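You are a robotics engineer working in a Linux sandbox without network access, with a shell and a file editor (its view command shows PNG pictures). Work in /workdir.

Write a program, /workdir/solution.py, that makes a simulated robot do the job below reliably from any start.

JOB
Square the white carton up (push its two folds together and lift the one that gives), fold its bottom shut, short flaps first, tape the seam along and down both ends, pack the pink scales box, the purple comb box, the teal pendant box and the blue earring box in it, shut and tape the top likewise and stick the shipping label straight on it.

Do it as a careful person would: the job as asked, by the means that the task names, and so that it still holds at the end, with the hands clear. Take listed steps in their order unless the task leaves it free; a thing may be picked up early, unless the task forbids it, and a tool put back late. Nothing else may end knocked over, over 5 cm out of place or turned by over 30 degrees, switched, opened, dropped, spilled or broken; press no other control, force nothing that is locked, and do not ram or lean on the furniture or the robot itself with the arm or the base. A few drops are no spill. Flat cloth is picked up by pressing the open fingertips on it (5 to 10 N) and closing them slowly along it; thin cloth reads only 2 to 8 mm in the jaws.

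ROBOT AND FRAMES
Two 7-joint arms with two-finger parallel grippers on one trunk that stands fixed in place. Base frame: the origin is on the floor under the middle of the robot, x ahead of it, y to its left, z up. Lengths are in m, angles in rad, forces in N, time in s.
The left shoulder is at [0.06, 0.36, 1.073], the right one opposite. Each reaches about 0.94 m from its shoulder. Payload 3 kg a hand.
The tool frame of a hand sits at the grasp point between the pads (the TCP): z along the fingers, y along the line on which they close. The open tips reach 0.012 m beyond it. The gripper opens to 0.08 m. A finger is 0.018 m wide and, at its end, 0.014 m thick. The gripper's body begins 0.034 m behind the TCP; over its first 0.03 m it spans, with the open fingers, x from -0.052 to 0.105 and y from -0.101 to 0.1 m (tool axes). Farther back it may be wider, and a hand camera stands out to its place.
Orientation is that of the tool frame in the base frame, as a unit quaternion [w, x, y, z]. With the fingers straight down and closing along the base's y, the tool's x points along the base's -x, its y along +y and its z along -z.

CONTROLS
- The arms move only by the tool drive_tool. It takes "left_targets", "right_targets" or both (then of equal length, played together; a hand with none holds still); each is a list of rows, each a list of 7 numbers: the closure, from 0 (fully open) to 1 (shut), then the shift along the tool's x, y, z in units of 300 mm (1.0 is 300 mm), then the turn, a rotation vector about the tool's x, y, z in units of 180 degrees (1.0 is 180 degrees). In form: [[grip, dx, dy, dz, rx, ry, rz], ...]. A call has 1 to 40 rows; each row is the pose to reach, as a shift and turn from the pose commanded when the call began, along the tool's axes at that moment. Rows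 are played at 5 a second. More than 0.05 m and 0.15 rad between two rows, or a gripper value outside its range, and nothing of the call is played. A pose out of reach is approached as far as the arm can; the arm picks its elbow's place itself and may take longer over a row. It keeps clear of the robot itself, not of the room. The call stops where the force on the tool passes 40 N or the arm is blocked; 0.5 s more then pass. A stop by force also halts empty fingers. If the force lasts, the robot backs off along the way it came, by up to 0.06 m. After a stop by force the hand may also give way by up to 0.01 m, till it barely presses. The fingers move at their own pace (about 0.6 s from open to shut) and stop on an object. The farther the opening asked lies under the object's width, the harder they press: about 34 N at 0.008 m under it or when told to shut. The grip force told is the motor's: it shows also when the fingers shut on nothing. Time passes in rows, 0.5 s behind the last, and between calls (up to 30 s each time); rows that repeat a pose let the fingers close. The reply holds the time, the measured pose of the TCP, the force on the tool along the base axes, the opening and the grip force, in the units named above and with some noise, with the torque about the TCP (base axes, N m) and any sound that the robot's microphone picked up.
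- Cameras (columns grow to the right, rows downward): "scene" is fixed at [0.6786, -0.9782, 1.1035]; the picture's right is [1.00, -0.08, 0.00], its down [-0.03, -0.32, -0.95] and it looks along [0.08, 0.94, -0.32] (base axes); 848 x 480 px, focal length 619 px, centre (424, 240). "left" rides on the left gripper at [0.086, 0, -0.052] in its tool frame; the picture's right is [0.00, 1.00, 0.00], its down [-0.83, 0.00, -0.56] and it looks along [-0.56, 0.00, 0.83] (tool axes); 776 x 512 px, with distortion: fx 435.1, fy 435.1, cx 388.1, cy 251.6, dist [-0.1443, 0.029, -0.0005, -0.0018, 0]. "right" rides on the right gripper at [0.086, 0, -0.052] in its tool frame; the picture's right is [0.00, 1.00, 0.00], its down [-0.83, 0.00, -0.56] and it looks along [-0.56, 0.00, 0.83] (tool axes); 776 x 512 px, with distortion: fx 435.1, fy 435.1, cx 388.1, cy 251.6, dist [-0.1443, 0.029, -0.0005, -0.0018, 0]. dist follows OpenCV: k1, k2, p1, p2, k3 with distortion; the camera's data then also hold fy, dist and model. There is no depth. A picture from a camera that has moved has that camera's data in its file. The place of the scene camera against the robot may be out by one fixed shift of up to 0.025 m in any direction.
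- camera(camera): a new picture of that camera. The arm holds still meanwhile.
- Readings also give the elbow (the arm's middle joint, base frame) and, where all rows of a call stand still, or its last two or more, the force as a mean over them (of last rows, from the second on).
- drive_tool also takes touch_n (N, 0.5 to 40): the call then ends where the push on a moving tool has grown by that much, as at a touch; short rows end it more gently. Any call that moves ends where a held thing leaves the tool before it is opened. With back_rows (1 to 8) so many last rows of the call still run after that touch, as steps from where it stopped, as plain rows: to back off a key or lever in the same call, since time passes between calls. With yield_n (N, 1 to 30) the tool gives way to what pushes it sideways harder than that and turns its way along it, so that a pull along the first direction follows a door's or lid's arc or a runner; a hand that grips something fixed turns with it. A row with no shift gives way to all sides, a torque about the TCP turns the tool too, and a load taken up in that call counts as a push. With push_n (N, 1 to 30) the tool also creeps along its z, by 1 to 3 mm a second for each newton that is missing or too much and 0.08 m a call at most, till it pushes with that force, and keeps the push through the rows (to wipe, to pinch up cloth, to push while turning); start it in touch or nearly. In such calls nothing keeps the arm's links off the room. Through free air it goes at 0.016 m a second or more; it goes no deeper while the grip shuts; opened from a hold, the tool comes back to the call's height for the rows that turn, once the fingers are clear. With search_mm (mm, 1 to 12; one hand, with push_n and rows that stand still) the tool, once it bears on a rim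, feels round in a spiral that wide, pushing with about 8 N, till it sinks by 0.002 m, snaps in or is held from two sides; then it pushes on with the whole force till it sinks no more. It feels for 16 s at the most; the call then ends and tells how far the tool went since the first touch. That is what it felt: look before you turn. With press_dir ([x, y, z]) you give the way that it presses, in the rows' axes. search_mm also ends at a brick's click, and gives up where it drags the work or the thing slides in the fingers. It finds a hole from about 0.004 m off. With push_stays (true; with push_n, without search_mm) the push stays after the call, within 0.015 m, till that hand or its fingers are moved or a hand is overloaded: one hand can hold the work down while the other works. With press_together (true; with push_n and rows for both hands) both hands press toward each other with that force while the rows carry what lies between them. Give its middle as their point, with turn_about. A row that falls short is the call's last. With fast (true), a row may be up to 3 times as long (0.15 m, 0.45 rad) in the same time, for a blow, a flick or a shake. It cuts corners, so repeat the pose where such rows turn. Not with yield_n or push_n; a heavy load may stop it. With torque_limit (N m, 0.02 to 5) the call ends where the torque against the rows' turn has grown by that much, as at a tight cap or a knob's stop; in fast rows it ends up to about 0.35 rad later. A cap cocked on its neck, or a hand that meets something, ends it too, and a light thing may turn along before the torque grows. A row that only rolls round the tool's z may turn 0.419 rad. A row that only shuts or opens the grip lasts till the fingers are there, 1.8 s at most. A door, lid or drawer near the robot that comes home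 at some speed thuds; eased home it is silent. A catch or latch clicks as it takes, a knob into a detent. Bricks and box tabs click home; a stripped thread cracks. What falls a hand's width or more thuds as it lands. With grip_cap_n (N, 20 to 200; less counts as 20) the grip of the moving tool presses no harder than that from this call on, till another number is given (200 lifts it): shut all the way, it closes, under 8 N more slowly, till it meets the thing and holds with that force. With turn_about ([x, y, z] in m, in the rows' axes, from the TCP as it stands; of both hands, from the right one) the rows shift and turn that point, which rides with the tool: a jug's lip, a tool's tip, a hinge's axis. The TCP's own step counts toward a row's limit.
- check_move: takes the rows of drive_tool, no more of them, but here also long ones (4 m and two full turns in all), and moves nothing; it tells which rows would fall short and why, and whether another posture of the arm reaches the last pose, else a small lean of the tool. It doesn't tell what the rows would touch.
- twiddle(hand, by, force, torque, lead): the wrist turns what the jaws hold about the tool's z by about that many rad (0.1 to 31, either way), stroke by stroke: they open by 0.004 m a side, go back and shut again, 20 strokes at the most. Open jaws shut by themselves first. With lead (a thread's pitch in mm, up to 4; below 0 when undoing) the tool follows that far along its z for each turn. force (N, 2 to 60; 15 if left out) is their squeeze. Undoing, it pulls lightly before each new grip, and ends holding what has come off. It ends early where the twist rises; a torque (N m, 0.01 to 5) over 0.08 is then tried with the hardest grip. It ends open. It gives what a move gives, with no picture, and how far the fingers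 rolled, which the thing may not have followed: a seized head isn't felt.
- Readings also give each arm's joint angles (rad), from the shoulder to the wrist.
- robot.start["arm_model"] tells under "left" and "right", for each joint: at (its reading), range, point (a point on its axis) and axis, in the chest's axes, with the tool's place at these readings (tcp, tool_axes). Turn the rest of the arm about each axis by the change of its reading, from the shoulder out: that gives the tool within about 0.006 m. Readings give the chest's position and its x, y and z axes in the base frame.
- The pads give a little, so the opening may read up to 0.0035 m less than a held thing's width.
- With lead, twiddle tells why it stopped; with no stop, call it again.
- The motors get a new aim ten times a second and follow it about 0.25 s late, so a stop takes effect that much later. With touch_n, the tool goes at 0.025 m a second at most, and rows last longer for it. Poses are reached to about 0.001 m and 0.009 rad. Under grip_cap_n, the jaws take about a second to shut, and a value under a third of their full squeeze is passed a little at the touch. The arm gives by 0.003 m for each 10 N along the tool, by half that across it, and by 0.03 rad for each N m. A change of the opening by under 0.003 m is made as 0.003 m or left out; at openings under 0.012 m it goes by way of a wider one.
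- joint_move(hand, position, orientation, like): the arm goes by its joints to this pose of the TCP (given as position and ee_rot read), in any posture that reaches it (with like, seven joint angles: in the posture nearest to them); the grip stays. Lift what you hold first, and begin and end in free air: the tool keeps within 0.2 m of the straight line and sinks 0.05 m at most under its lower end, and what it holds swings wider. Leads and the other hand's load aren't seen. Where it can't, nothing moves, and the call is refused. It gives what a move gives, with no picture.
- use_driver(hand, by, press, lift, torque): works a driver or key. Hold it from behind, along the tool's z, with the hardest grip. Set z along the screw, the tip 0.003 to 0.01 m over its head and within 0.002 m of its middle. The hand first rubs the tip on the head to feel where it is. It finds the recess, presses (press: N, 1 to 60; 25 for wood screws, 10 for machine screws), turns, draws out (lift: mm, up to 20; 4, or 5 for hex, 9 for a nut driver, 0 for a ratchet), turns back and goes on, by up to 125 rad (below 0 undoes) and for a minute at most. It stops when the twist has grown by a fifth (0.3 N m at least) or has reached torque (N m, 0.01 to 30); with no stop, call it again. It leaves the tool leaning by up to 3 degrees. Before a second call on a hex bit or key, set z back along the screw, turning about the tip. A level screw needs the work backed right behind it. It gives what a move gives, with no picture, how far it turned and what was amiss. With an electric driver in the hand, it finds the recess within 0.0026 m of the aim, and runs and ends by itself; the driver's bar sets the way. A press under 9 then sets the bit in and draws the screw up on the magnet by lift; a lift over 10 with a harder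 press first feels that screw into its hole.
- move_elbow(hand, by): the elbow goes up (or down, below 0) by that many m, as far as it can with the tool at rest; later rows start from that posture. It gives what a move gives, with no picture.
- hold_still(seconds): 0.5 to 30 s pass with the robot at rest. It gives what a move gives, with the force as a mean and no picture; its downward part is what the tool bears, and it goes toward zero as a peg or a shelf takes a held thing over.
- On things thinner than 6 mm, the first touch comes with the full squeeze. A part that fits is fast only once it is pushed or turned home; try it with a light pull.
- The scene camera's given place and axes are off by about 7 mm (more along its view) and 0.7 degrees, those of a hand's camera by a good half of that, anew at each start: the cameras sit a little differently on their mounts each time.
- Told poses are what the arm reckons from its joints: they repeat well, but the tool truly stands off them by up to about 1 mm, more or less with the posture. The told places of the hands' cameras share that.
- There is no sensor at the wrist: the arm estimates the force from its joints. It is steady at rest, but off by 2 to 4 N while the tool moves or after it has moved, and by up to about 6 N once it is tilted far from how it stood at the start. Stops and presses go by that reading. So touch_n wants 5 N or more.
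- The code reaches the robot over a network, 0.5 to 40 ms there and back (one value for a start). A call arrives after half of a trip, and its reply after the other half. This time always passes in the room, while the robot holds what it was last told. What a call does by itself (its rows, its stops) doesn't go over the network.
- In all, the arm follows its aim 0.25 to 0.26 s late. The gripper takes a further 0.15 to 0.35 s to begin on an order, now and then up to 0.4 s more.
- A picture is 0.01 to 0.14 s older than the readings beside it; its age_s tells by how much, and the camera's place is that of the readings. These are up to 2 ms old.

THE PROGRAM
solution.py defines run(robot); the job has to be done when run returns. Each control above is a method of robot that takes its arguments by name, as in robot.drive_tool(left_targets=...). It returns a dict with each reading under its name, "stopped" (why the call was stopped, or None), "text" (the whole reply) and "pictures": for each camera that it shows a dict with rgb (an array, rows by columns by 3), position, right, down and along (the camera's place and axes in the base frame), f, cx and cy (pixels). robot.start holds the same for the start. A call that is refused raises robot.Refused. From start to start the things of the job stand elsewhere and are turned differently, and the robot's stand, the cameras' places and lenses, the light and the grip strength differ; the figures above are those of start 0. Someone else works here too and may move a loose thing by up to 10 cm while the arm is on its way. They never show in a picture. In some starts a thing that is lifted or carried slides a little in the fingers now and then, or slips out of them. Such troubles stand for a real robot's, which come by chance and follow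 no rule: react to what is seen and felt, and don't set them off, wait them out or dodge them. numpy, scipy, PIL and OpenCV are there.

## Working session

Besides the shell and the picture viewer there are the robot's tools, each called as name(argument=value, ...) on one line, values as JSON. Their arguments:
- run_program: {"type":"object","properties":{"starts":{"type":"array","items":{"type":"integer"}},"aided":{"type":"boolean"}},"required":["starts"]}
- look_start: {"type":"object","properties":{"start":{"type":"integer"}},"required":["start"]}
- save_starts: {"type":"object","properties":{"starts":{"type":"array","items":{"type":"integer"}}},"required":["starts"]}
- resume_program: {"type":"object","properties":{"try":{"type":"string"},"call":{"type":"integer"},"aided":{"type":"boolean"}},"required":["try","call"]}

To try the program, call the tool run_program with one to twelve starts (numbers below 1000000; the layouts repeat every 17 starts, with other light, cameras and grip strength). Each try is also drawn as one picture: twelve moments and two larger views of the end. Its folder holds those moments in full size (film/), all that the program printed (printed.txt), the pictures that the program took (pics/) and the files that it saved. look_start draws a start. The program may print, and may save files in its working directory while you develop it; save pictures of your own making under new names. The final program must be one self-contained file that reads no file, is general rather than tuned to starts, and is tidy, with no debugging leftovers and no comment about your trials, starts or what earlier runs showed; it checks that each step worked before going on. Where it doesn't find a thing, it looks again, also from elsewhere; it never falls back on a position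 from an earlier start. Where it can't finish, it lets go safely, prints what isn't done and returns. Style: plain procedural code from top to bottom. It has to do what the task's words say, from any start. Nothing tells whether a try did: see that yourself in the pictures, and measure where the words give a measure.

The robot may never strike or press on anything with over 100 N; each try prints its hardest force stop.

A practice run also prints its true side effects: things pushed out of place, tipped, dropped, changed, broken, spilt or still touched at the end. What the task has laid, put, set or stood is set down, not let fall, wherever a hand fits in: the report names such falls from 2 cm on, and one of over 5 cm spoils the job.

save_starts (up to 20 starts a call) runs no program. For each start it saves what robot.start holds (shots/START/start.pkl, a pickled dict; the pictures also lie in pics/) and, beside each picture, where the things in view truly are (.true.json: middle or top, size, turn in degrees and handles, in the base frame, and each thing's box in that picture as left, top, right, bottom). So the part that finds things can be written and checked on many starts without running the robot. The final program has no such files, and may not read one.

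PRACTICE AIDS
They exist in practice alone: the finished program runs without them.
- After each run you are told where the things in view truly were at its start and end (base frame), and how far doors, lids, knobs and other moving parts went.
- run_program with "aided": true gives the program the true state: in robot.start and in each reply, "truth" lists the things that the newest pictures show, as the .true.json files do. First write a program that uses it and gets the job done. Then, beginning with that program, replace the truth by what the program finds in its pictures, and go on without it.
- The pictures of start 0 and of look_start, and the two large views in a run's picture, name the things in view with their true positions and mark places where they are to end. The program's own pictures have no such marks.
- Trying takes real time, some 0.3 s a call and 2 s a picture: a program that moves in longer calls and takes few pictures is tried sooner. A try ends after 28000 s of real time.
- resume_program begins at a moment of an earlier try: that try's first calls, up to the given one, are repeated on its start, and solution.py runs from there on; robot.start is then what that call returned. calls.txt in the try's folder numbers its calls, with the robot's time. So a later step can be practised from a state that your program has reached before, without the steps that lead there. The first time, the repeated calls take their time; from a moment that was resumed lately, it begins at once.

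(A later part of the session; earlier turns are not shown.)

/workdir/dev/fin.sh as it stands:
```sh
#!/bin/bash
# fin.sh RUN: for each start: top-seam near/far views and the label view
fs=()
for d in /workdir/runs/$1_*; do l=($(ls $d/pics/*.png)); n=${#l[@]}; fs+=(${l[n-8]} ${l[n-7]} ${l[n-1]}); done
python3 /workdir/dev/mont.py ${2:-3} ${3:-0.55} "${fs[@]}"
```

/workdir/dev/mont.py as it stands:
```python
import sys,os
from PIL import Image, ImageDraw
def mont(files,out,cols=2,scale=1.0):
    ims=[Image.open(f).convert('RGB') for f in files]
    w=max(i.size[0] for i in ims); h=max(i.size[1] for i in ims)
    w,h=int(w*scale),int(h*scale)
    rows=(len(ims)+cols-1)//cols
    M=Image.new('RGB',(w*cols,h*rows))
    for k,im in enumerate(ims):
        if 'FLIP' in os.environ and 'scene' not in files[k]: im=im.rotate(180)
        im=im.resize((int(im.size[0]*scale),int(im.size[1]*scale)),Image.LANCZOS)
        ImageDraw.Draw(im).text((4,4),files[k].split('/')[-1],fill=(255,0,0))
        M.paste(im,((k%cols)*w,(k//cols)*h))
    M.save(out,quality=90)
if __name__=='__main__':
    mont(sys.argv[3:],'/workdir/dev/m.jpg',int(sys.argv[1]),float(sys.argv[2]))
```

run_program(starts=[87,88,89,90])

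```text
start 87: the program ran to its end; ended at 1060 s after 481 calls; force stops 0; side effects: none; picture: runs/125_start87/film.png
truly, at the start (base frame, m): white carton middle [0.714, -0.2, 0.742], turned -104.0 degrees; pink scales box middle [0.788, 0.205, 0.756], turned 79.0 degrees; white carton inside top [0.671, -0.189, 0.828], turned -104.0 degrees; purple comb box middle [0.601, 0.094, 0.752], turned 98.0 degrees; teal pendant box middle [0.62, 0.264, 0.754], turned -76.0 degrees; blue earring box middle [0.693, 0.162, 0.755], turned 74.0 degrees; shipping label middle [0.824, 0.055, 0.815], turned -85.0 degrees; white carton front bottom flap middle [0.623, -0.177, 0.742], turned to 0.0 degrees (shut 90.0, open 0.0); white carton left bottom flap middle [0.635, -0.144, 0.749], turned to 0.0 degrees (shut 90.0, open 0.0); white carton back bottom flap middle [0.581, -0.341, 0.752], turned to 0.0 degrees (shut 90.0, open 0.0); white carton right bottom flap middle [0.577, -0.376, 0.745], turned to -0.0 degrees (shut 90.0, open 0.0); white carton left wall middle [0.722, -0.165, 0.749], turned to 2.0 degrees (shut 90.0, open 0.0); white carton back wall middle [0.672, -0.364, 0.752], turned to 178.0 degrees (shut 90.0, open 0.0); white carton right wall middle [0.664, -0.399, 0.745], turned to 2.0 degrees (shut 90.0, open 0.0); white carton front top flap middle [0.805, -0.222, 0.742], turned to 0.0 degrees (shut 90.0, open 0.0); white carton left top flap middle [0.81, -0.187, 0.749], turned to 0.0 degrees (shut 90.0, open 0.0)
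truly, at the end (base frame, m): white carton middle [0.644, -0.051, 0.793], turned 0.0 degrees; shipping label middle [0.648, -0.095, 0.846], turned -90.0 degrees; white carton back top flap middle [0.639, -0.181, 0.844], turned to 89.3 degrees (shut 90.0, open 0.0); white carton back wall middle [0.639, -0.224, 0.793], turned to 88.0 degrees (shut 90.0, open 0.0); white carton front top flap middle [0.644, -0.094, 0.844], turned to 89.3 degrees (shut 90.0, open 0.0); teal tape gun middle [0.808, -0.525, 0.769], turned 8.0 degrees; white carton left top flap middle [0.563, -0.139, 0.839], turned to 91.1 degrees (shut 90.0, open 0.0); label feeder middle [0.85, 0.058, 0.777], turned -85.0 degrees; white carton right top flap middle [0.72, -0.136, 0.836], turned to 94.3 degrees (shut 90.0, open 0.0)
truly, parts that move: white carton front bottom flap turns from 90 (shut) to 0 (open) degrees: 0 at the start, 0 to 89.8 on the way, 89.8 at the end; white carton left bottom flap turns from 90 (shut) to 0 (open) degrees: 0 at the start, 0 to 161.3 on the way, 89.7 at the end; white carton back bottom flap turns from 90 (shut) to 0 (open) degrees: 0 at the start, 0 to 89.8 on the way, 89.8 at the end; white carton right bottom flap turns from 90 (shut) to 0 (open) degrees: -0 at the start, -0 to 149 on the way, 89.7 at the end; white carton left wall turns from 90 (shut) to 0 (open) degrees: 2 at the start, 2 to 135 on the way, 92 at the end; white carton back wall turns from 90 (shut) to 0 (open) degrees: 178 at the start, 45 to 178 on the way, 88 at the end; white carton right wall turns from 90 (shut) to 0 (open) degrees: 2 at the start, 2 to 135 on the way, 92 at the end; white carton front top flap turns from 90 (shut) to 0 (open) degrees: 0 at the start, 0 to 90.1 on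 the way, 89.3 at the end
The tape gun is not back yet, because a held thing slipped out of the fingers.
The carton is packed, taped and labelled.

start 88: the program ran to its end; ended at 1024 s after 471 calls; force stops 0; side effects: none; picture: runs/125_start88/film.png
truly, at the start (base frame, m): white carton middle [0.704, -0.068, 0.742], turned -77.0 degrees; pink scales box middle [0.656, 0.134, 0.756], turned 73.0 degrees; white carton inside top [0.66, -0.078, 0.828], turned -77.0 degrees; purple comb box middle [0.778, 0.173, 0.752], turned -69.0 degrees; teal pendant box middle [0.65, 0.256, 0.754], turned -80.0 degrees; blue earring box middle [0.845, 0.347, 0.755], turned -12.0 degrees; shipping label middle [0.893, 0.134, 0.815], turned -108.0 degrees; white carton back bottom flap middle [0.65, -0.254, 0.752], turned to 0.0 degrees (shut 90.0, open 0.0); white carton front bottom flap middle [0.612, -0.089, 0.742], turned to 0.0 degrees (shut 90.0, open 0.0); white carton left bottom flap middle [0.608, -0.053, 0.749], turned to 0.0 degrees (shut 90.0, open 0.0); white carton right bottom flap middle [0.662, -0.287, 0.745], turned to -0.0 degrees (shut 90.0, open 0.0); white carton back wall middle [0.742, -0.233, 0.752], turned to 178.0 degrees (shut 90.0, open 0.0); white carton left wall middle [0.696, -0.033, 0.749], turned to 2.0 degrees (shut 90.0, open 0.0); white carton right wall middle [0.75, -0.268, 0.745], turned to 2.0 degrees (shut 90.0, open 0.0); white carton back top flap middle [0.833, -0.212, 0.752], turned to 0.0 degrees (shut 90.0, open 0.0); white carton front top flap middle [0.795, -0.046, 0.742], turned to 0.0 degrees (shut 90.0, open 0.0)
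truly, at the end (base frame, m): white carton middle [0.642, -0.052, 0.792], turned 2.0 degrees; shipping label middle [0.647, -0.097, 0.845], turned -88.0 degrees; white carton back top flap middle [0.642, -0.182, 0.843], turned to 90.1 degrees (shut 90.0, open 0.0); white carton back wall middle [0.644, -0.226, 0.792], turned to 88.9 degrees (shut 90.0, open 0.0); white carton front top flap middle [0.643, -0.095, 0.843], turned to 90.3 degrees (shut 90.0, open 0.0); white carton left top flap middle [0.564, -0.142, 0.838], turned to 91.5 degrees (shut 90.0, open 0.0); teal tape gun middle [0.857, -0.45, 0.769], turned 8.0 degrees; white carton right top flap middle [0.722, -0.135, 0.838], turned to 92.1 degrees (shut 90.0, open 0.0); white carton left wall middle [0.521, -0.142, 0.792], turned to 91.1 degrees (shut 90.0, open 0.0)
truly, parts that move: white carton back bottom flap turns from 90 (shut) to 0 (open) degrees: 0 at the start, 0 to 90.3 on the way, 90 at the end; white carton front bottom flap turns from 90 (shut) to 0 (open) degrees: 0 at the start, 0 to 90.3 on the way, 90 at the end; white carton left bottom flap turns from 90 (shut) to 0 (open) degrees: 0 at the start, 0 to 158.6 on the way, 89.7 at the end; white carton right bottom flap turns from 90 (shut) to 0 (open) degrees: -0 at the start, -0.1 to 156 on the way, 89.7 at the end; white carton back wall turns from 90 (shut) to 0 (open) degrees: 178 at the start, 45 to 178 on the way, 88.9 at the end; white carton left wall turns from 90 (shut) to 0 (open) degrees: 2 at the start, 2 to 135 on the way, 91.1 at the end; white carton right wall turns from 90 (shut) to 0 (open) degrees: 2 at the start, 2 to 135 on the way, 91.1 at the end; white carton back top flap turns from 90 (shut) to 0 (open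) degrees: 0 at the start, 0 to 90.2 on the way, 90.1 at the end
The carton is packed, taped and labelled.

start 89: the program ran to its end; ended at 1055 s after 495 calls; force stops 0; side effects: none; picture: runs/125_start89/film.png
truly, at the start (base frame, m): white carton middle [0.699, -0.071, 0.742], turned -70.0 degrees; pink scales box middle [0.737, 0.233, 0.756], turned 157.0 degrees; white carton inside top [0.657, -0.087, 0.828], turned -70.0 degrees; purple comb box middle [0.665, 0.41, 0.752], turned 21.0 degrees; teal pendant box middle [0.621, 0.277, 0.754], turned 9.0 degrees; blue earring box middle [0.86, 0.366, 0.755], turned -175.0 degrees; shipping label middle [0.881, 0.157, 0.815], turned -95.0 degrees; white carton back bottom flap middle [0.669, -0.263, 0.752], turned to 0.0 degrees (shut 90.0, open 0.0); white carton right bottom flap middle [0.684, -0.295, 0.745], turned to -0.0 degrees (shut 90.0, open 0.0); white carton back wall middle [0.757, -0.231, 0.752], turned to 178.0 degrees (shut 90.0, open 0.0); white carton front bottom flap middle [0.611, -0.103, 0.742], turned to 0.0 degrees (shut 90.0, open 0.0); white carton left bottom flap middle [0.603, -0.069, 0.749], turned to 0.0 degrees (shut 90.0, open 0.0); white carton back top flap middle [0.845, -0.2, 0.752], turned to 0.0 degrees (shut 90.0, open 0.0); white carton left wall middle [0.688, -0.038, 0.749], turned to 2.0 degrees (shut 90.0, open 0.0); white carton front top flap middle [0.788, -0.04, 0.742], turned to 0.0 degrees (shut 90.0, open 0.0); white carton left top flap middle [0.772, -0.008, 0.749], turned to 0.0 degrees (shut 90.0, open 0.0)
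truly, at the end (base frame, m): white carton middle [0.64, -0.051, 0.792], turned 2.0 degrees; shipping label middle [0.642, -0.094, 0.845], turned -88.0 degrees; white carton back top flap middle [0.64, -0.182, 0.843], turned to 89.8 degrees (shut 90.0, open 0.0); white carton back wall middle [0.641, -0.225, 0.792], turned to 88.6 degrees (shut 90.0, open 0.0); white carton front top flap middle [0.642, -0.094, 0.843], turned to 90.3 degrees (shut 90.0, open 0.0); teal tape gun middle [0.823, -0.496, 0.769], turned -5.0 degrees; white carton left top flap middle [0.562, -0.141, 0.839], turned to 90.3 degrees (shut 90.0, open 0.0); white carton right top flap middle [0.719, -0.134, 0.838], turned to 91.5 degrees (shut 90.0, open 0.0); white carton left wall middle [0.519, -0.142, 0.792], turned to 91.4 degrees (shut 90.0, open 0.0)
truly, parts that move: white carton back bottom flap turns from 90 (shut) to 0 (open) degrees: 0 at the start, 0 to 90.2 on the way, 90 at the end; white carton right bottom flap turns from 90 (shut) to 0 (open) degrees: -0 at the start, -0 to 157.3 on the way, 89.7 at the end; white carton back wall turns from 90 (shut) to 0 (open) degrees: 178 at the start, 45 to 178 on the way, 88.6 at the end; white carton front bottom flap turns from 90 (shut) to 0 (open) degrees: 0 at the start, 0 to 90.3 on the way, 90 at the end; white carton left bottom flap turns from 90 (shut) to 0 (open) degrees: 0 at the start, 0 to 157 on the way, 89.7 at the end; white carton back top flap turns from 90 (shut) to 0 (open) degrees: 0 at the start, 0 to 89.9 on the way, 89.8 at the end; white carton left wall turns from 90 (shut) to 0 (open) degrees: 2 at the start, 2 to 135 on the way, 91.4 at the end; white carton front top flap turns from 90 (shut) to 0 (open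) degrees: 0 at the start, 0 to 90.3 on the way, 90.3 at the end
The carton is packed, taped and labelled.

start 90: the program ran to its end; ended at 954 s after 435 calls; force stops 0; side effects: none; picture: runs/125_start90/film.png
truly, at the start (base frame, m): white carton middle [0.673, -0.078, 0.742], turned -73.0 degrees; pink scales box middle [0.608, 0.122, 0.756], turned -85.0 degrees; white carton inside top [0.63, -0.091, 0.828], turned -73.0 degrees; purple comb box middle [0.728, 0.158, 0.752], turned 64.0 degrees; teal pendant box middle [0.655, 0.281, 0.754], turned -78.0 degrees; blue earring box middle [0.829, 0.331, 0.755], turned 131.0 degrees; shipping label middle [0.876, 0.142, 0.815], turned -112.0 degrees; white carton back bottom flap middle [0.632, -0.268, 0.752], turned to 0.0 degrees (shut 90.0, open 0.0); white carton right bottom flap middle [0.646, -0.301, 0.745], turned to -0.0 degrees (shut 90.0, open 0.0); white carton back wall middle [0.722, -0.241, 0.752], turned to 178.0 degrees (shut 90.0, open 0.0); white carton right wall middle [0.732, -0.275, 0.745], turned to 2.0 degrees (shut 90.0, open 0.0); white carton front bottom flap middle [0.583, -0.106, 0.742], turned to 0.0 degrees (shut 90.0, open 0.0); white carton back top flap middle [0.812, -0.214, 0.752], turned to 0.0 degrees (shut 90.0, open 0.0); white carton left bottom flap middle [0.576, -0.071, 0.749], turned to 0.0 degrees (shut 90.0, open 0.0); white carton right top flap middle [0.818, -0.248, 0.745], turned to -0.0 degrees (shut 90.0, open 0.0); white carton left wall middle [0.662, -0.045, 0.749], turned to 2.0 degrees (shut 90.0, open 0.0)
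truly, at the end (base frame, m): white carton middle [0.64, -0.053, 0.793], turned 2.0 degrees; shipping label middle [0.644, -0.098, 0.845], turned -89.0 degrees; white carton back top flap middle [0.639, -0.183, 0.843], turned to 90.3 degrees (shut 90.0, open 0.0); teal tape gun middle [0.782, -0.514, 0.769], turned -15.0 degrees; white carton back wall middle [0.64, -0.226, 0.792], turned to 88.2 degrees (shut 90.0, open 0.0); white carton front top flap middle [0.642, -0.096, 0.843], turned to 90.3 degrees (shut 90.0, open 0.0); white carton left top flap middle [0.561, -0.143, 0.838], turned to 92.4 degrees (shut 90.0, open 0.0); white carton right top flap middle [0.719, -0.136, 0.837], turned to 93.1 degrees (shut 90.0, open 0.0); white carton left wall middle [0.518, -0.143, 0.793], turned to 91.8 degrees (shut 90.0, open 0.0)
truly, parts that move: white carton back bottom flap turns from 90 (shut) to 0 (open) degrees: 0 at the start, 0 to 89.8 on the way, 89.8 at the end; white carton right bottom flap turns from 90 (shut) to 0 (open) degrees: -0 at the start, -0 to 154 on the way, 89.7 at the end; white carton back wall turns from 90 (shut) to 0 (open) degrees: 178 at the start, 45 to 178 on the way, 88.2 at the end; white carton right wall turns from 90 (shut) to 0 (open) degrees: 2 at the start, 2 to 135 on the way, 91.8 at the end; white carton front bottom flap turns from 90 (shut) to 0 (open) degrees: 0 at the start, 0 to 89.8 on the way, 89.8 at the end; white carton back top flap turns from 90 (shut) to 0 (open) degrees: 0 at the start, 0 to 90.4 on the way, 90.3 at the end; white carton left bottom flap turns from 90 (shut) to 0 (open) degrees: 0 at the start, 0 to 157.9 on the way, 89.7 at the end; white carton right top flap turns from 90 (shut) to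 0 (open) degrees: -0 at the start, -0 to 160 on the way, 93.1 at the end
The carton is packed, taped and labelled.
```

```bash
cd /workdir && dev/fin.sh 125
```

```text
(no output)
```

View /workdir/dev/m.jpg

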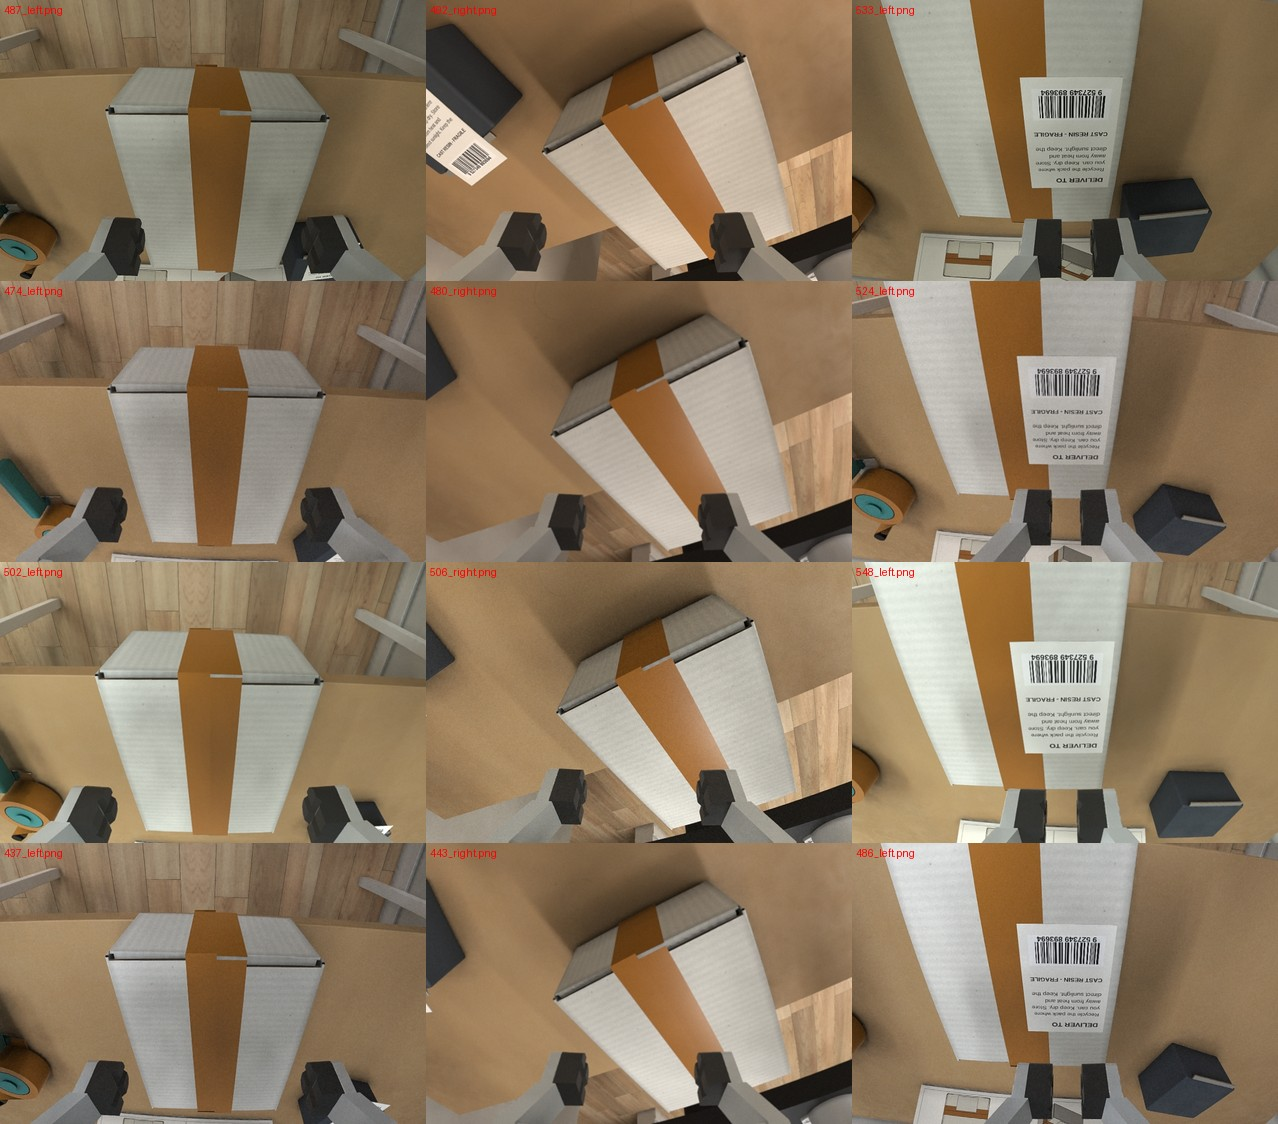

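View /workdir/runs/125_start87/film.png

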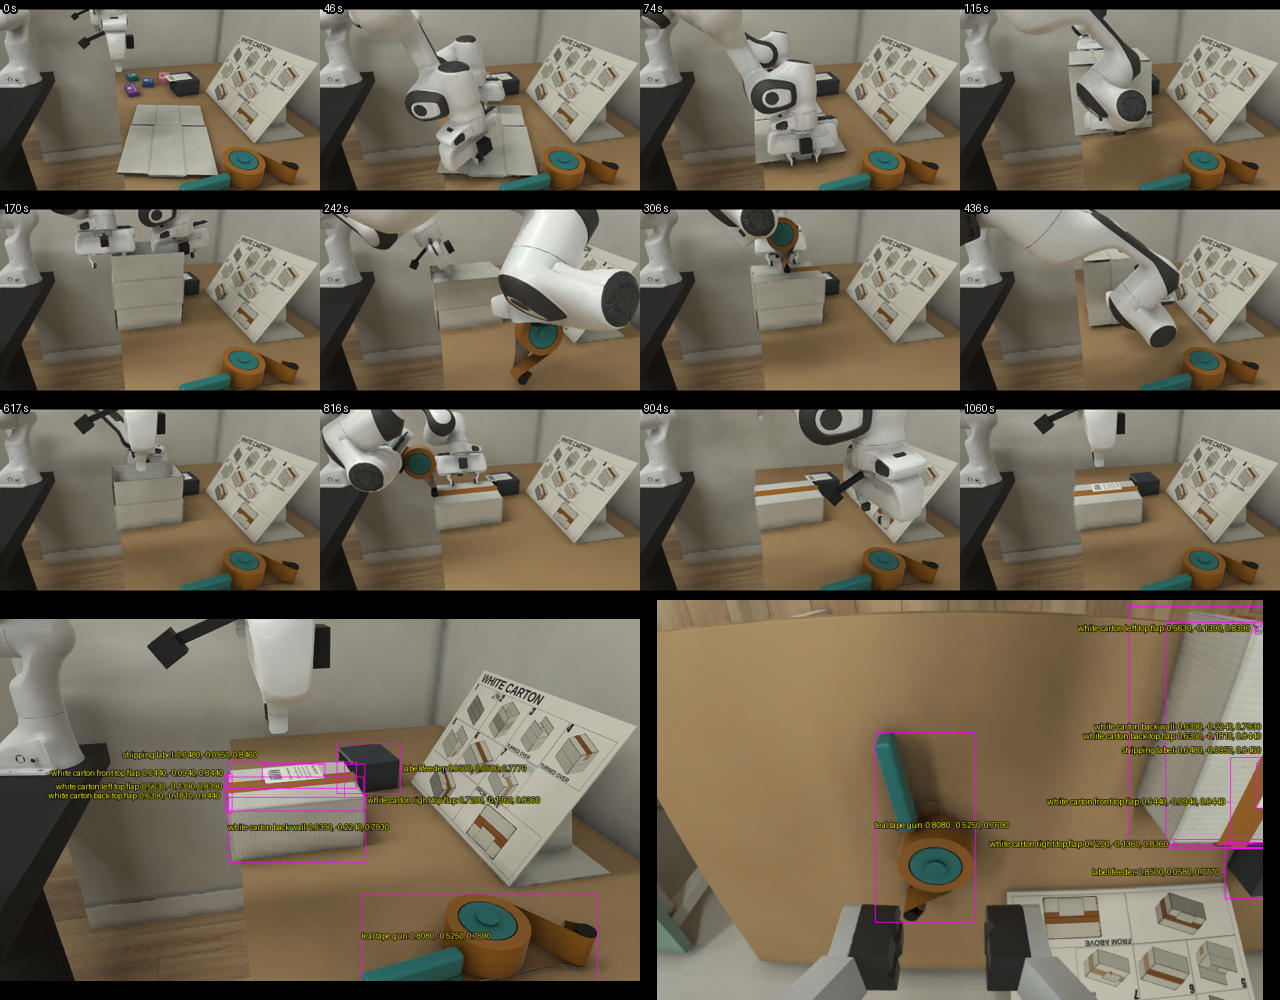

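run_program(starts=[91,92,93,94,95,96])

```text
start 91: the program ran to its end; ended at 1305 s after 608 calls; force stops 0; side effects: none; picture: runs/126_start91/film.png
truly, at the start (base frame, m): white carton middle [0.716, -0.161, 0.742], turned -72.0 degrees; pink scales box middle [0.587, 0.134, 0.756], turned -123.0 degrees; white carton inside top [0.673, -0.175, 0.828], turned -72.0 degrees; purple comb box middle [0.715, 0.101, 0.752], turned -136.0 degrees; teal pendant box middle [0.576, 0.246, 0.754], turned 39.0 degrees; blue earring box middle [0.77, 0.283, 0.755], turned 155.0 degrees; shipping label middle [0.85, 0.099, 0.815], turned -79.0 degrees; white carton back bottom flap middle [0.68, -0.352, 0.752], turned to 0.0 degrees (shut 90.0, open 0.0); white carton front bottom flap middle [0.626, -0.191, 0.742], turned to 0.0 degrees (shut 90.0, open 0.0); white carton left bottom flap middle [0.619, -0.156, 0.749], turned to 0.0 degrees (shut 90.0, open 0.0); white carton right bottom flap middle [0.695, -0.384, 0.745], turned to -0.0 degrees (shut 90.0, open 0.0); white carton back wall middle [0.769, -0.322, 0.752], turned to 178.0 degrees (shut 90.0, open 0.0); white carton left wall middle [0.704, -0.128, 0.749], turned to 2.0 degrees (shut 90.0, open 0.0); white carton right wall middle [0.78, -0.356, 0.745], turned to 2.0 degrees (shut 90.0, open 0.0); label feeder middle [0.876, 0.104, 0.777], turned -79.0 degrees; white carton back top flap middle [0.858, -0.293, 0.752], turned to 0.0 degrees (shut 90.0, open 0.0)
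truly, at the end (base frame, m): white carton middle [0.64, -0.05, 0.792], turned 1.0 degrees; shipping label middle [0.643, -0.091, 0.845], turned -89.0 degrees; teal tape gun middle [0.769, -0.562, 0.769], turned 16.0 degrees; white carton back top flap middle [0.636, -0.181, 0.843], turned to 90.1 degrees (shut 90.0, open 0.0); white carton back wall middle [0.637, -0.224, 0.792], turned to 88.0 degrees (shut 90.0, open 0.0); white carton front top flap middle [0.641, -0.094, 0.843], turned to 90.3 degrees (shut 90.0, open 0.0); white carton left top flap middle [0.56, -0.141, 0.838], turned to 91.3 degrees (shut 90.0, open 0.0); label feeder middle [0.876, 0.104, 0.777], turned -79.0 degrees; white carton right top flap middle [0.717, -0.134, 0.837], turned to 93.0 degrees (shut 90.0, open 0.0); white carton left wall middle [0.517, -0.14, 0.792], turned to 92.0 degrees (shut 90.0, open 0.0)
truly, parts that move: white carton back bottom flap turns from 90 (shut) to 0 (open) degrees: 0 at the start, -0.1 to 90.2 on the way, 90 at the end; white carton front bottom flap turns from 90 (shut) to 0 (open) degrees: 0 at the start, 0 to 90.3 on the way, 90 at the end; white carton left bottom flap turns from 90 (shut) to 0 (open) degrees: 0 at the start, 0 to 159.8 on the way, 89.7 at the end; white carton right bottom flap turns from 90 (shut) to 0 (open) degrees: -0 at the start, -0 to 152.9 on the way, 89.7 at the end; white carton back wall turns from 90 (shut) to 0 (open) degrees: 178 at the start, 45 to 178 on the way, 88 at the end; white carton left wall turns from 90 (shut) to 0 (open) degrees: 2 at the start, 2 to 135 on the way, 92 at the end; white carton right wall turns from 90 (shut) to 0 (open) degrees: 2 at the start, 2 to 135 on the way, 92 at the end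; white carton back top flap turns from 90 (shut) to 0 (open) degrees: 0 at the start, 0 to 90.3 on the way, 90.1 at the end
The carton is packed, taped and labelled.

start 92: the program ran to its end; ended at 999 s after 461 calls; force stops 0; side effects: none; picture: runs/126_start92/film.png
truly, at the start (base frame, m): white carton middle [0.71, -0.138, 0.742], turned -79.0 degrees; pink scales box middle [0.647, 0.144, 0.756], turned -103.0 degrees; white carton inside top [0.666, -0.146, 0.828], turned -79.0 degrees; purple comb box middle [0.769, 0.084, 0.752], turned -65.0 degrees; teal pendant box middle [0.753, 0.347, 0.754], turned 76.0 degrees; blue earring box middle [0.705, 0.254, 0.755], turned 120.0 degrees; shipping label middle [0.875, 0.089, 0.815], turned -85.0 degrees; white carton left bottom flap middle [0.615, -0.12, 0.749], turned to 0.0 degrees (shut 90.0, open 0.0); white carton front bottom flap middle [0.618, -0.155, 0.742], turned to 0.0 degrees (shut 90.0, open 0.0); white carton back bottom flap middle [0.649, -0.322, 0.752], turned to 0.0 degrees (shut 90.0, open 0.0); white carton left wall middle [0.703, -0.103, 0.749], turned to 2.0 degrees (shut 90.0, open 0.0); white carton right bottom flap middle [0.66, -0.356, 0.745], turned to -0.0 degrees (shut 90.0, open 0.0); white carton back wall middle [0.742, -0.305, 0.752], turned to 178.0 degrees (shut 90.0, open 0.0); white carton left top flap middle [0.792, -0.086, 0.749], turned to 0.0 degrees (shut 90.0, open 0.0); white carton right wall middle [0.748, -0.339, 0.745], turned to 2.0 degrees (shut 90.0, open 0.0); white carton front top flap middle [0.802, -0.12, 0.742], turned to 0.0 degrees (shut 90.0, open 0.0)
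truly, at the end (base frame, m): white carton middle [0.645, -0.051, 0.792], turned 0.0 degrees; shipping label middle [0.648, -0.095, 0.846], turned -90.0 degrees; white carton back top flap middle [0.64, -0.181, 0.844], turned to 89.3 degrees (shut 90.0, open 0.0); white carton back wall middle [0.641, -0.225, 0.792], turned to 88.4 degrees (shut 90.0, open 0.0); white carton front top flap middle [0.645, -0.094, 0.844], turned to 89.3 degrees (shut 90.0, open 0.0); white carton left top flap middle [0.564, -0.139, 0.838], turned to 91.6 degrees (shut 90.0, open 0.0); teal tape gun middle [0.849, -0.539, 0.769], turned -5.0 degrees; white carton right top flap middle [0.721, -0.136, 0.837], turned to 92.9 degrees (shut 90.0, open 0.0)
truly, parts that move: white carton left bottom flap turns from 90 (shut) to 0 (open) degrees: 0 at the start, 0 to 157.4 on the way, 89.7 at the end; white carton front bottom flap turns from 90 (shut) to 0 (open) degrees: 0 at the start, 0 to 90 on the way, 90 at the end; white carton back bottom flap turns from 90 (shut) to 0 (open) degrees: 0 at the start, 0 to 90 on the way, 90 at the end; white carton left wall turns from 90 (shut) to 0 (open) degrees: 2 at the start, 2 to 135 on the way, 91.6 at the end; white carton right bottom flap turns from 90 (shut) to 0 (open) degrees: -0 at the start, -0 to 154 on the way, 89.7 at the end; white carton back wall turns from 90 (shut) to 0 (open) degrees: 178 at the start, 45 to 178 on the way, 88.4 at the end; white carton left top flap turns from 90 (shut) to 0 (open) degrees: 0 at the start, 0 to 157.6 on the way, 91.6 at the end; white carton right wall turns from 90 (shut) to 0 (open) degrees: 2 at the start, 2 to 135 on the way, 91.6 at the end
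The carton is packed, taped and labelled.

start 93: the program ran to its end; ended at 1020 s after 462 calls; force stops 0; side effects: none; picture: runs/126_start93/film.png
truly, at the start (base frame, m): white carton middle [0.718, -0.183, 0.742], turned -95.0 degrees; pink scales box middle [0.653, 0.148, 0.756], turned -100.0 degrees; white carton inside top [0.673, -0.179, 0.828], turned -95.0 degrees; purple comb box middle [0.625, 0.033, 0.752], turned 15.0 degrees; teal pendant box middle [0.729, 0.291, 0.754], turned 44.0 degrees; blue earring box middle [0.768, 0.161, 0.755], turned -94.0 degrees; shipping label middle [0.75, 0.045, 0.815], turned -97.0 degrees; white carton front bottom flap middle [0.624, -0.175, 0.742], turned to 0.0 degrees (shut 90.0, open 0.0); white carton left bottom flap middle [0.631, -0.14, 0.749], turned to 0.0 degrees (shut 90.0, open 0.0); white carton back bottom flap middle [0.61, -0.344, 0.752], turned to 0.0 degrees (shut 90.0, open 0.0); white carton right bottom flap middle [0.61, -0.38, 0.745], turned to -0.0 degrees (shut 90.0, open 0.0); white carton left wall middle [0.721, -0.148, 0.749], turned to 2.0 degrees (shut 90.0, open 0.0); white carton back wall middle [0.703, -0.353, 0.752], turned to 178.0 degrees (shut 90.0, open 0.0); label feeder middle [0.775, 0.041, 0.777], turned -97.0 degrees; white carton left top flap middle [0.811, -0.156, 0.749], turned to 0.0 degrees (shut 90.0, open 0.0); white carton front top flap middle [0.811, -0.192, 0.742], turned to 0.0 degrees (shut 90.0, open 0.0)
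truly, at the end (base frame, m): white carton middle [0.638, -0.05, 0.792], turned 2.0 degrees; shipping label middle [0.644, -0.095, 0.846], turned -88.0 degrees; white carton back top flap middle [0.639, -0.181, 0.844], turned to 89.3 degrees (shut 90.0, open 0.0); white carton back wall middle [0.64, -0.224, 0.792], turned to 89.0 degrees (shut 90.0, open 0.0); teal tape gun middle [0.773, -0.592, 0.769], turned 23.0 degrees; white carton front top flap middle [0.639, -0.094, 0.844], turned to 89.3 degrees (shut 90.0, open 0.0); label feeder middle [0.775, 0.041, 0.777], turned -97.0 degrees; white carton left top flap middle [0.56, -0.141, 0.838], turned to 91.4 degrees (shut 90.0, open 0.0); white carton right top flap middle [0.718, -0.134, 0.837], turned to 92.3 degrees (shut 90.0, open 0.0); white carton left wall middle [0.517, -0.141, 0.792], turned to 91.0 degrees (shut 90.0, open 0.0)
truly, parts that move: white carton front bottom flap turns from 90 (shut) to 0 (open) degrees: 0 at the start, -1.5 to 90.1 on the way, 90 at the end; white carton left bottom flap turns from 90 (shut) to 0 (open) degrees: 0 at the start, 0 to 159.2 on the way, 89.7 at the end; white carton back bottom flap turns from 90 (shut) to 0 (open) degrees: 0 at the start, -1.5 to 90.3 on the way, 90 at the end; white carton right bottom flap turns from 90 (shut) to 0 (open) degrees: -0 at the start, -0 to 153.2 on the way, 89.8 at the end; white carton left wall turns from 90 (shut) to 0 (open) degrees: 2 at the start, 2 to 135 on the way, 91 at the end; white carton back wall turns from 90 (shut) to 0 (open) degrees: 178 at the start, 45 to 178 on the way, 89 at the end; white carton left top flap turns from 90 (shut) to 0 (open) degrees: 0 at the start, 0 to 157.2 on the way, 91.4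 at the end; white carton front top flap turns from 90 (shut) to 0 (open) degrees: 0 at the start, 0 to 89.3 on the way, 89.3 at the end
The carton is packed, taped and labelled.

start 94: the program ran to its end; ended at 1009 s after 457 calls; force stops 0; side effects: none; picture: runs/126_start94/film.png
truly, at the start (base frame, m): white carton middle [0.725, -0.065, 0.742], turned -90.0 degrees; pink scales box middle [0.586, 0.123, 0.756], turned 176.0 degrees; white carton inside top [0.68, -0.065, 0.828], turned -90.0 degrees; purple comb box middle [0.718, 0.169, 0.752], turned 80.0 degrees; teal pendant box middle [0.59, 0.364, 0.754], turned -85.0 degrees; blue earring box middle [0.723, 0.354, 0.755], turned 147.0 degrees; shipping label middle [0.83, 0.17, 0.815], turned -90.0 degrees; white carton back bottom flap middle [0.631, -0.235, 0.752], turned to 0.0 degrees (shut 90.0, open 0.0); white carton back wall middle [0.725, -0.235, 0.752], turned to 178.0 degrees (shut 90.0, open 0.0); white carton right bottom flap middle [0.635, -0.27, 0.745], turned to -0.0 degrees (shut 90.0, open 0.0); white carton right wall middle [0.725, -0.271, 0.745], turned to 2.0 degrees (shut 90.0, open 0.0); white carton front bottom flap middle [0.631, -0.065, 0.742], turned to 0.0 degrees (shut 90.0, open 0.0); white carton left bottom flap middle [0.635, -0.03, 0.749], turned to 0.0 degrees (shut 90.0, open 0.0); white carton back top flap middle [0.819, -0.235, 0.752], turned to 0.0 degrees (shut 90.0, open 0.0); white carton left wall middle [0.725, -0.03, 0.749], turned to 2.0 degrees (shut 90.0, open 0.0); white carton right top flap middle [0.815, -0.27, 0.745], turned to -0.0 degrees (shut 90.0, open 0.0)
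truly, at the end (base frame, m): white carton middle [0.645, -0.051, 0.794], turned 0.0 degrees; shipping label middle [0.645, -0.097, 0.846], turned -90.0 degrees; teal tape gun middle [0.734, -0.475, 0.769], turned 3.0 degrees; white carton back top flap middle [0.64, -0.182, 0.843], turned to 90.2 degrees (shut 90.0, open 0.0); white carton back wall middle [0.64, -0.225, 0.792], turned to 87.9 degrees (shut 90.0, open 0.0); white carton front top flap middle [0.646, -0.095, 0.844], turned to 90.3 degrees (shut 90.0, open 0.0); label feeder middle [0.856, 0.17, 0.777], turned -90.0 degrees; white carton left top flap middle [0.564, -0.14, 0.838], turned to 92.8 degrees (shut 90.0, open 0.0); white carton right top flap middle [0.721, -0.136, 0.839], turned to 92.1 degrees (shut 90.0, open 0.0)
truly, parts that move: white carton back bottom flap turns from 90 (shut) to 0 (open) degrees: 0 at the start, 0 to 89.3 on the way, 89.3 at the end; white carton back wall turns from 90 (shut) to 0 (open) degrees: 178 at the start, 45 to 178 on the way, 87.9 at the end; white carton right bottom flap turns from 90 (shut) to 0 (open) degrees: -0 at the start, -0 to 153.6 on the way, 89.7 at the end; white carton right wall turns from 90 (shut) to 0 (open) degrees: 2 at the start, 2 to 135 on the way, 92.1 at the end; white carton front bottom flap turns from 90 (shut) to 0 (open) degrees: 0 at the start, 0 to 89.3 on the way, 89.3 at the end; white carton left bottom flap turns from 90 (shut) to 0 (open) degrees: 0 at the start, 0 to 158.9 on the way, 89.7 at the end; white carton back top flap turns from 90 (shut) to 0 (open) degrees: 0 at the start, -0.1 to 90.3 on the way, 90.2 at the end; white carton left wall turns from 90 (shut) to 0 (open) degrees: 2 at the start, 2 to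 135 on the way, 92.1 at the end
The carton is packed, taped and labelled.

start 95: the program ran to its end; ended at 1442 s after 658 calls; force stops 0; side effects: none; picture: runs/126_start95/film.png
truly, at the start (base frame, m): white carton middle [0.725, -0.201, 0.742], turned -94.0 degrees; pink scales box middle [0.605, 0.047, 0.756], turned -87.0 degrees; white carton inside top [0.681, -0.198, 0.828], turned -94.0 degrees; purple comb box middle [0.713, 0.068, 0.752], turned 89.0 degrees; teal pendant box middle [0.66, 0.181, 0.754], turned -173.0 degrees; blue earring box middle [0.76, 0.23, 0.755], turned 73.0 degrees; shipping label middle [0.83, 0.07, 0.815], turned -90.0 degrees; white carton back bottom flap middle [0.62, -0.364, 0.752], turned to 0.0 degrees (shut 90.0, open 0.0); white carton right bottom flap middle [0.622, -0.4, 0.745], turned to -0.0 degrees (shut 90.0, open 0.0); white carton front bottom flap middle [0.631, -0.195, 0.742], turned to 0.0 degrees (shut 90.0, open 0.0); white carton back wall middle [0.714, -0.37, 0.752], turned to 178.0 degrees (shut 90.0, open 0.0); white carton left bottom flap middle [0.638, -0.16, 0.749], turned to 0.0 degrees (shut 90.0, open 0.0); white carton right wall middle [0.712, -0.406, 0.745], turned to 2.0 degrees (shut 90.0, open 0.0); white carton left wall middle [0.727, -0.166, 0.749], turned to 2.0 degrees (shut 90.0, open 0.0); white carton back top flap middle [0.808, -0.377, 0.752], turned to 0.0 degrees (shut 90.0, open 0.0); white carton front top flap middle [0.819, -0.207, 0.742], turned to 0.0 degrees (shut 90.0, open 0.0)
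truly, at the end (base frame, m): white carton middle [0.64, -0.052, 0.792], turned 1.0 degrees; shipping label middle [0.645, -0.096, 0.846], turned -90.0 degrees; teal tape gun middle [0.742, -0.577, 0.769], turned 5.0 degrees; white carton back top flap middle [0.639, -0.182, 0.844], turned to 89.0 degrees (shut 90.0, open 0.0); white carton back wall middle [0.64, -0.225, 0.792], turned to 89.2 degrees (shut 90.0, open 0.0); white carton front top flap middle [0.641, -0.095, 0.844], turned to 89.1 degrees (shut 90.0, open 0.0); white carton left top flap middle [0.561, -0.14, 0.838], turned to 91.2 degrees (shut 90.0, open 0.0); label feeder middle [0.856, 0.07, 0.777], turned -90.0 degrees; white carton right top flap middle [0.719, -0.137, 0.836], turned to 93.8 degrees (shut 90.0, open 0.0); white carton left wall middle [0.518, -0.14, 0.792], turned to 90.8 degrees (shut 90.0, open 0.0)
truly, parts that move: white carton back bottom flap turns from 90 (shut) to 0 (open) degrees: 0 at the start, 0 to 90.3 on the way, 90 at the end; white carton right bottom flap turns from 90 (shut) to 0 (open) degrees: -0 at the start, -0 to 153.3 on the way, 89.7 at the end; white carton front bottom flap turns from 90 (shut) to 0 (open) degrees: 0 at the start, 0 to 90.3 on the way, 90 at the end; white carton back wall turns from 90 (shut) to 0 (open) degrees: 178 at the start, 45 to 178 on the way, 89.2 at the end; white carton left bottom flap turns from 90 (shut) to 0 (open) degrees: 0 at the start, 0 to 164 on the way, 91.3 at the end; white carton right wall turns from 90 (shut) to 0 (open) degrees: 2 at the start, 2 to 135 on the way, 90.8 at the end; white carton left wall turns from 90 (shut) to 0 (open) degrees: 2 at the start, 2 to 135 on the way, 90.8 at the end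; white carton back top flap turns from 90 (shut) to 0 (open) degrees: 0 at the start, 0 to 90.3 on the way, 89 at the end
Laying the gun down, because a held thing slipped out of the fingers.
Laying the gun down, because the gun has slid in the fingers.
Laying the gun down, because the gun has slid in the fingers.
The carton is packed, taped and labelled.

start 96: the program ran to its end; ended at 1012 s after 473 calls; force stops 0; side effects: none; picture: runs/126_start96/film.png
truly, at the start (base frame, m): white carton middle [0.712, -0.223, 0.742], turned -78.0 degrees; pink scales box middle [0.608, 0.025, 0.756], turned 180.0 degrees; white carton inside top [0.668, -0.232, 0.828], turned -78.0 degrees; purple comb box middle [0.762, 0.02, 0.752], turned 103.0 degrees; teal pendant box middle [0.609, 0.192, 0.754], turned 171.0 degrees; blue earring box middle [0.723, 0.165, 0.755], turned 167.0 degrees; shipping label middle [0.875, 0.052, 0.815], turned -106.0 degrees; white carton front bottom flap middle [0.62, -0.242, 0.742], turned to 0.0 degrees (shut 90.0, open 0.0); white carton back bottom flap middle [0.654, -0.408, 0.752], turned to 0.0 degrees (shut 90.0, open 0.0); white carton left bottom flap middle [0.616, -0.206, 0.749], turned to 0.0 degrees (shut 90.0, open 0.0); white carton right bottom flap middle [0.665, -0.442, 0.745], turned to -0.0 degrees (shut 90.0, open 0.0); white carton left wall middle [0.705, -0.188, 0.749], turned to 2.0 degrees (shut 90.0, open 0.0); white carton back wall middle [0.746, -0.389, 0.752], turned to 178.0 degrees (shut 90.0, open 0.0); label feeder middle [0.9, 0.045, 0.777], turned -106.0 degrees; white carton right wall middle [0.753, -0.424, 0.745], turned to 2.0 degrees (shut 90.0, open 0.0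); white carton left top flap middle [0.793, -0.17, 0.749], turned to 0.0 degrees (shut 90.0, open 0.0)
truly, at the end (base frame, m): white carton middle [0.641, -0.052, 0.792], turned 1.0 degrees; shipping label middle [0.642, -0.095, 0.845], turned -89.0 degrees; white carton back top flap middle [0.637, -0.183, 0.843], turned to 90.1 degrees (shut 90.0, open 0.0); white carton back wall middle [0.638, -0.226, 0.792], turned to 88.2 degrees (shut 90.0, open 0.0); teal tape gun middle [0.738, -0.623, 0.769], turned -12.0 degrees; white carton front top flap middle [0.641, -0.096, 0.843], turned to 90.2 degrees (shut 90.0, open 0.0); white carton left top flap middle [0.561, -0.142, 0.838], turned to 91.6 degrees (shut 90.0, open 0.0); white carton right top flap middle [0.718, -0.136, 0.838], turned to 91.8 degrees (shut 90.0, open 0.0); white carton left wall middle [0.518, -0.142, 0.792], turned to 91.8 degrees (shut 90.0, open 0.0)
truly, parts that move: white carton front bottom flap turns from 90 (shut) to 0 (open) degrees: 0 at the start, 0 to 90.2 on the way, 90 at the end; white carton back bottom flap turns from 90 (shut) to 0 (open) degrees: 0 at the start, 0 to 90.1 on the way, 90 at the end; white carton left bottom flap turns from 90 (shut) to 0 (open) degrees: 0 at the start, 0 to 159 on the way, 89.7 at the end; white carton right bottom flap turns from 90 (shut) to 0 (open) degrees: -0 at the start, -0 to 152.2 on the way, 89.7 at the end; white carton left wall turns from 90 (shut) to 0 (open) degrees: 2 at the start, 2 to 135 on the way, 91.8 at the end; white carton back wall turns from 90 (shut) to 0 (open) degrees: 178 at the start, 45 to 178 on the way, 88.2 at the end; white carton right wall turns from 90 (shut) to 0 (open) degrees: 2 at the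 start, 2 to 135 on the way, 91.8 at the end; white carton left top flap turns from 90 (shut) to 0 (open) degrees: 0 at the start, 0 to 157.6 on the way, 91.6 at the end
The carton is packed, taped and labelled.
```

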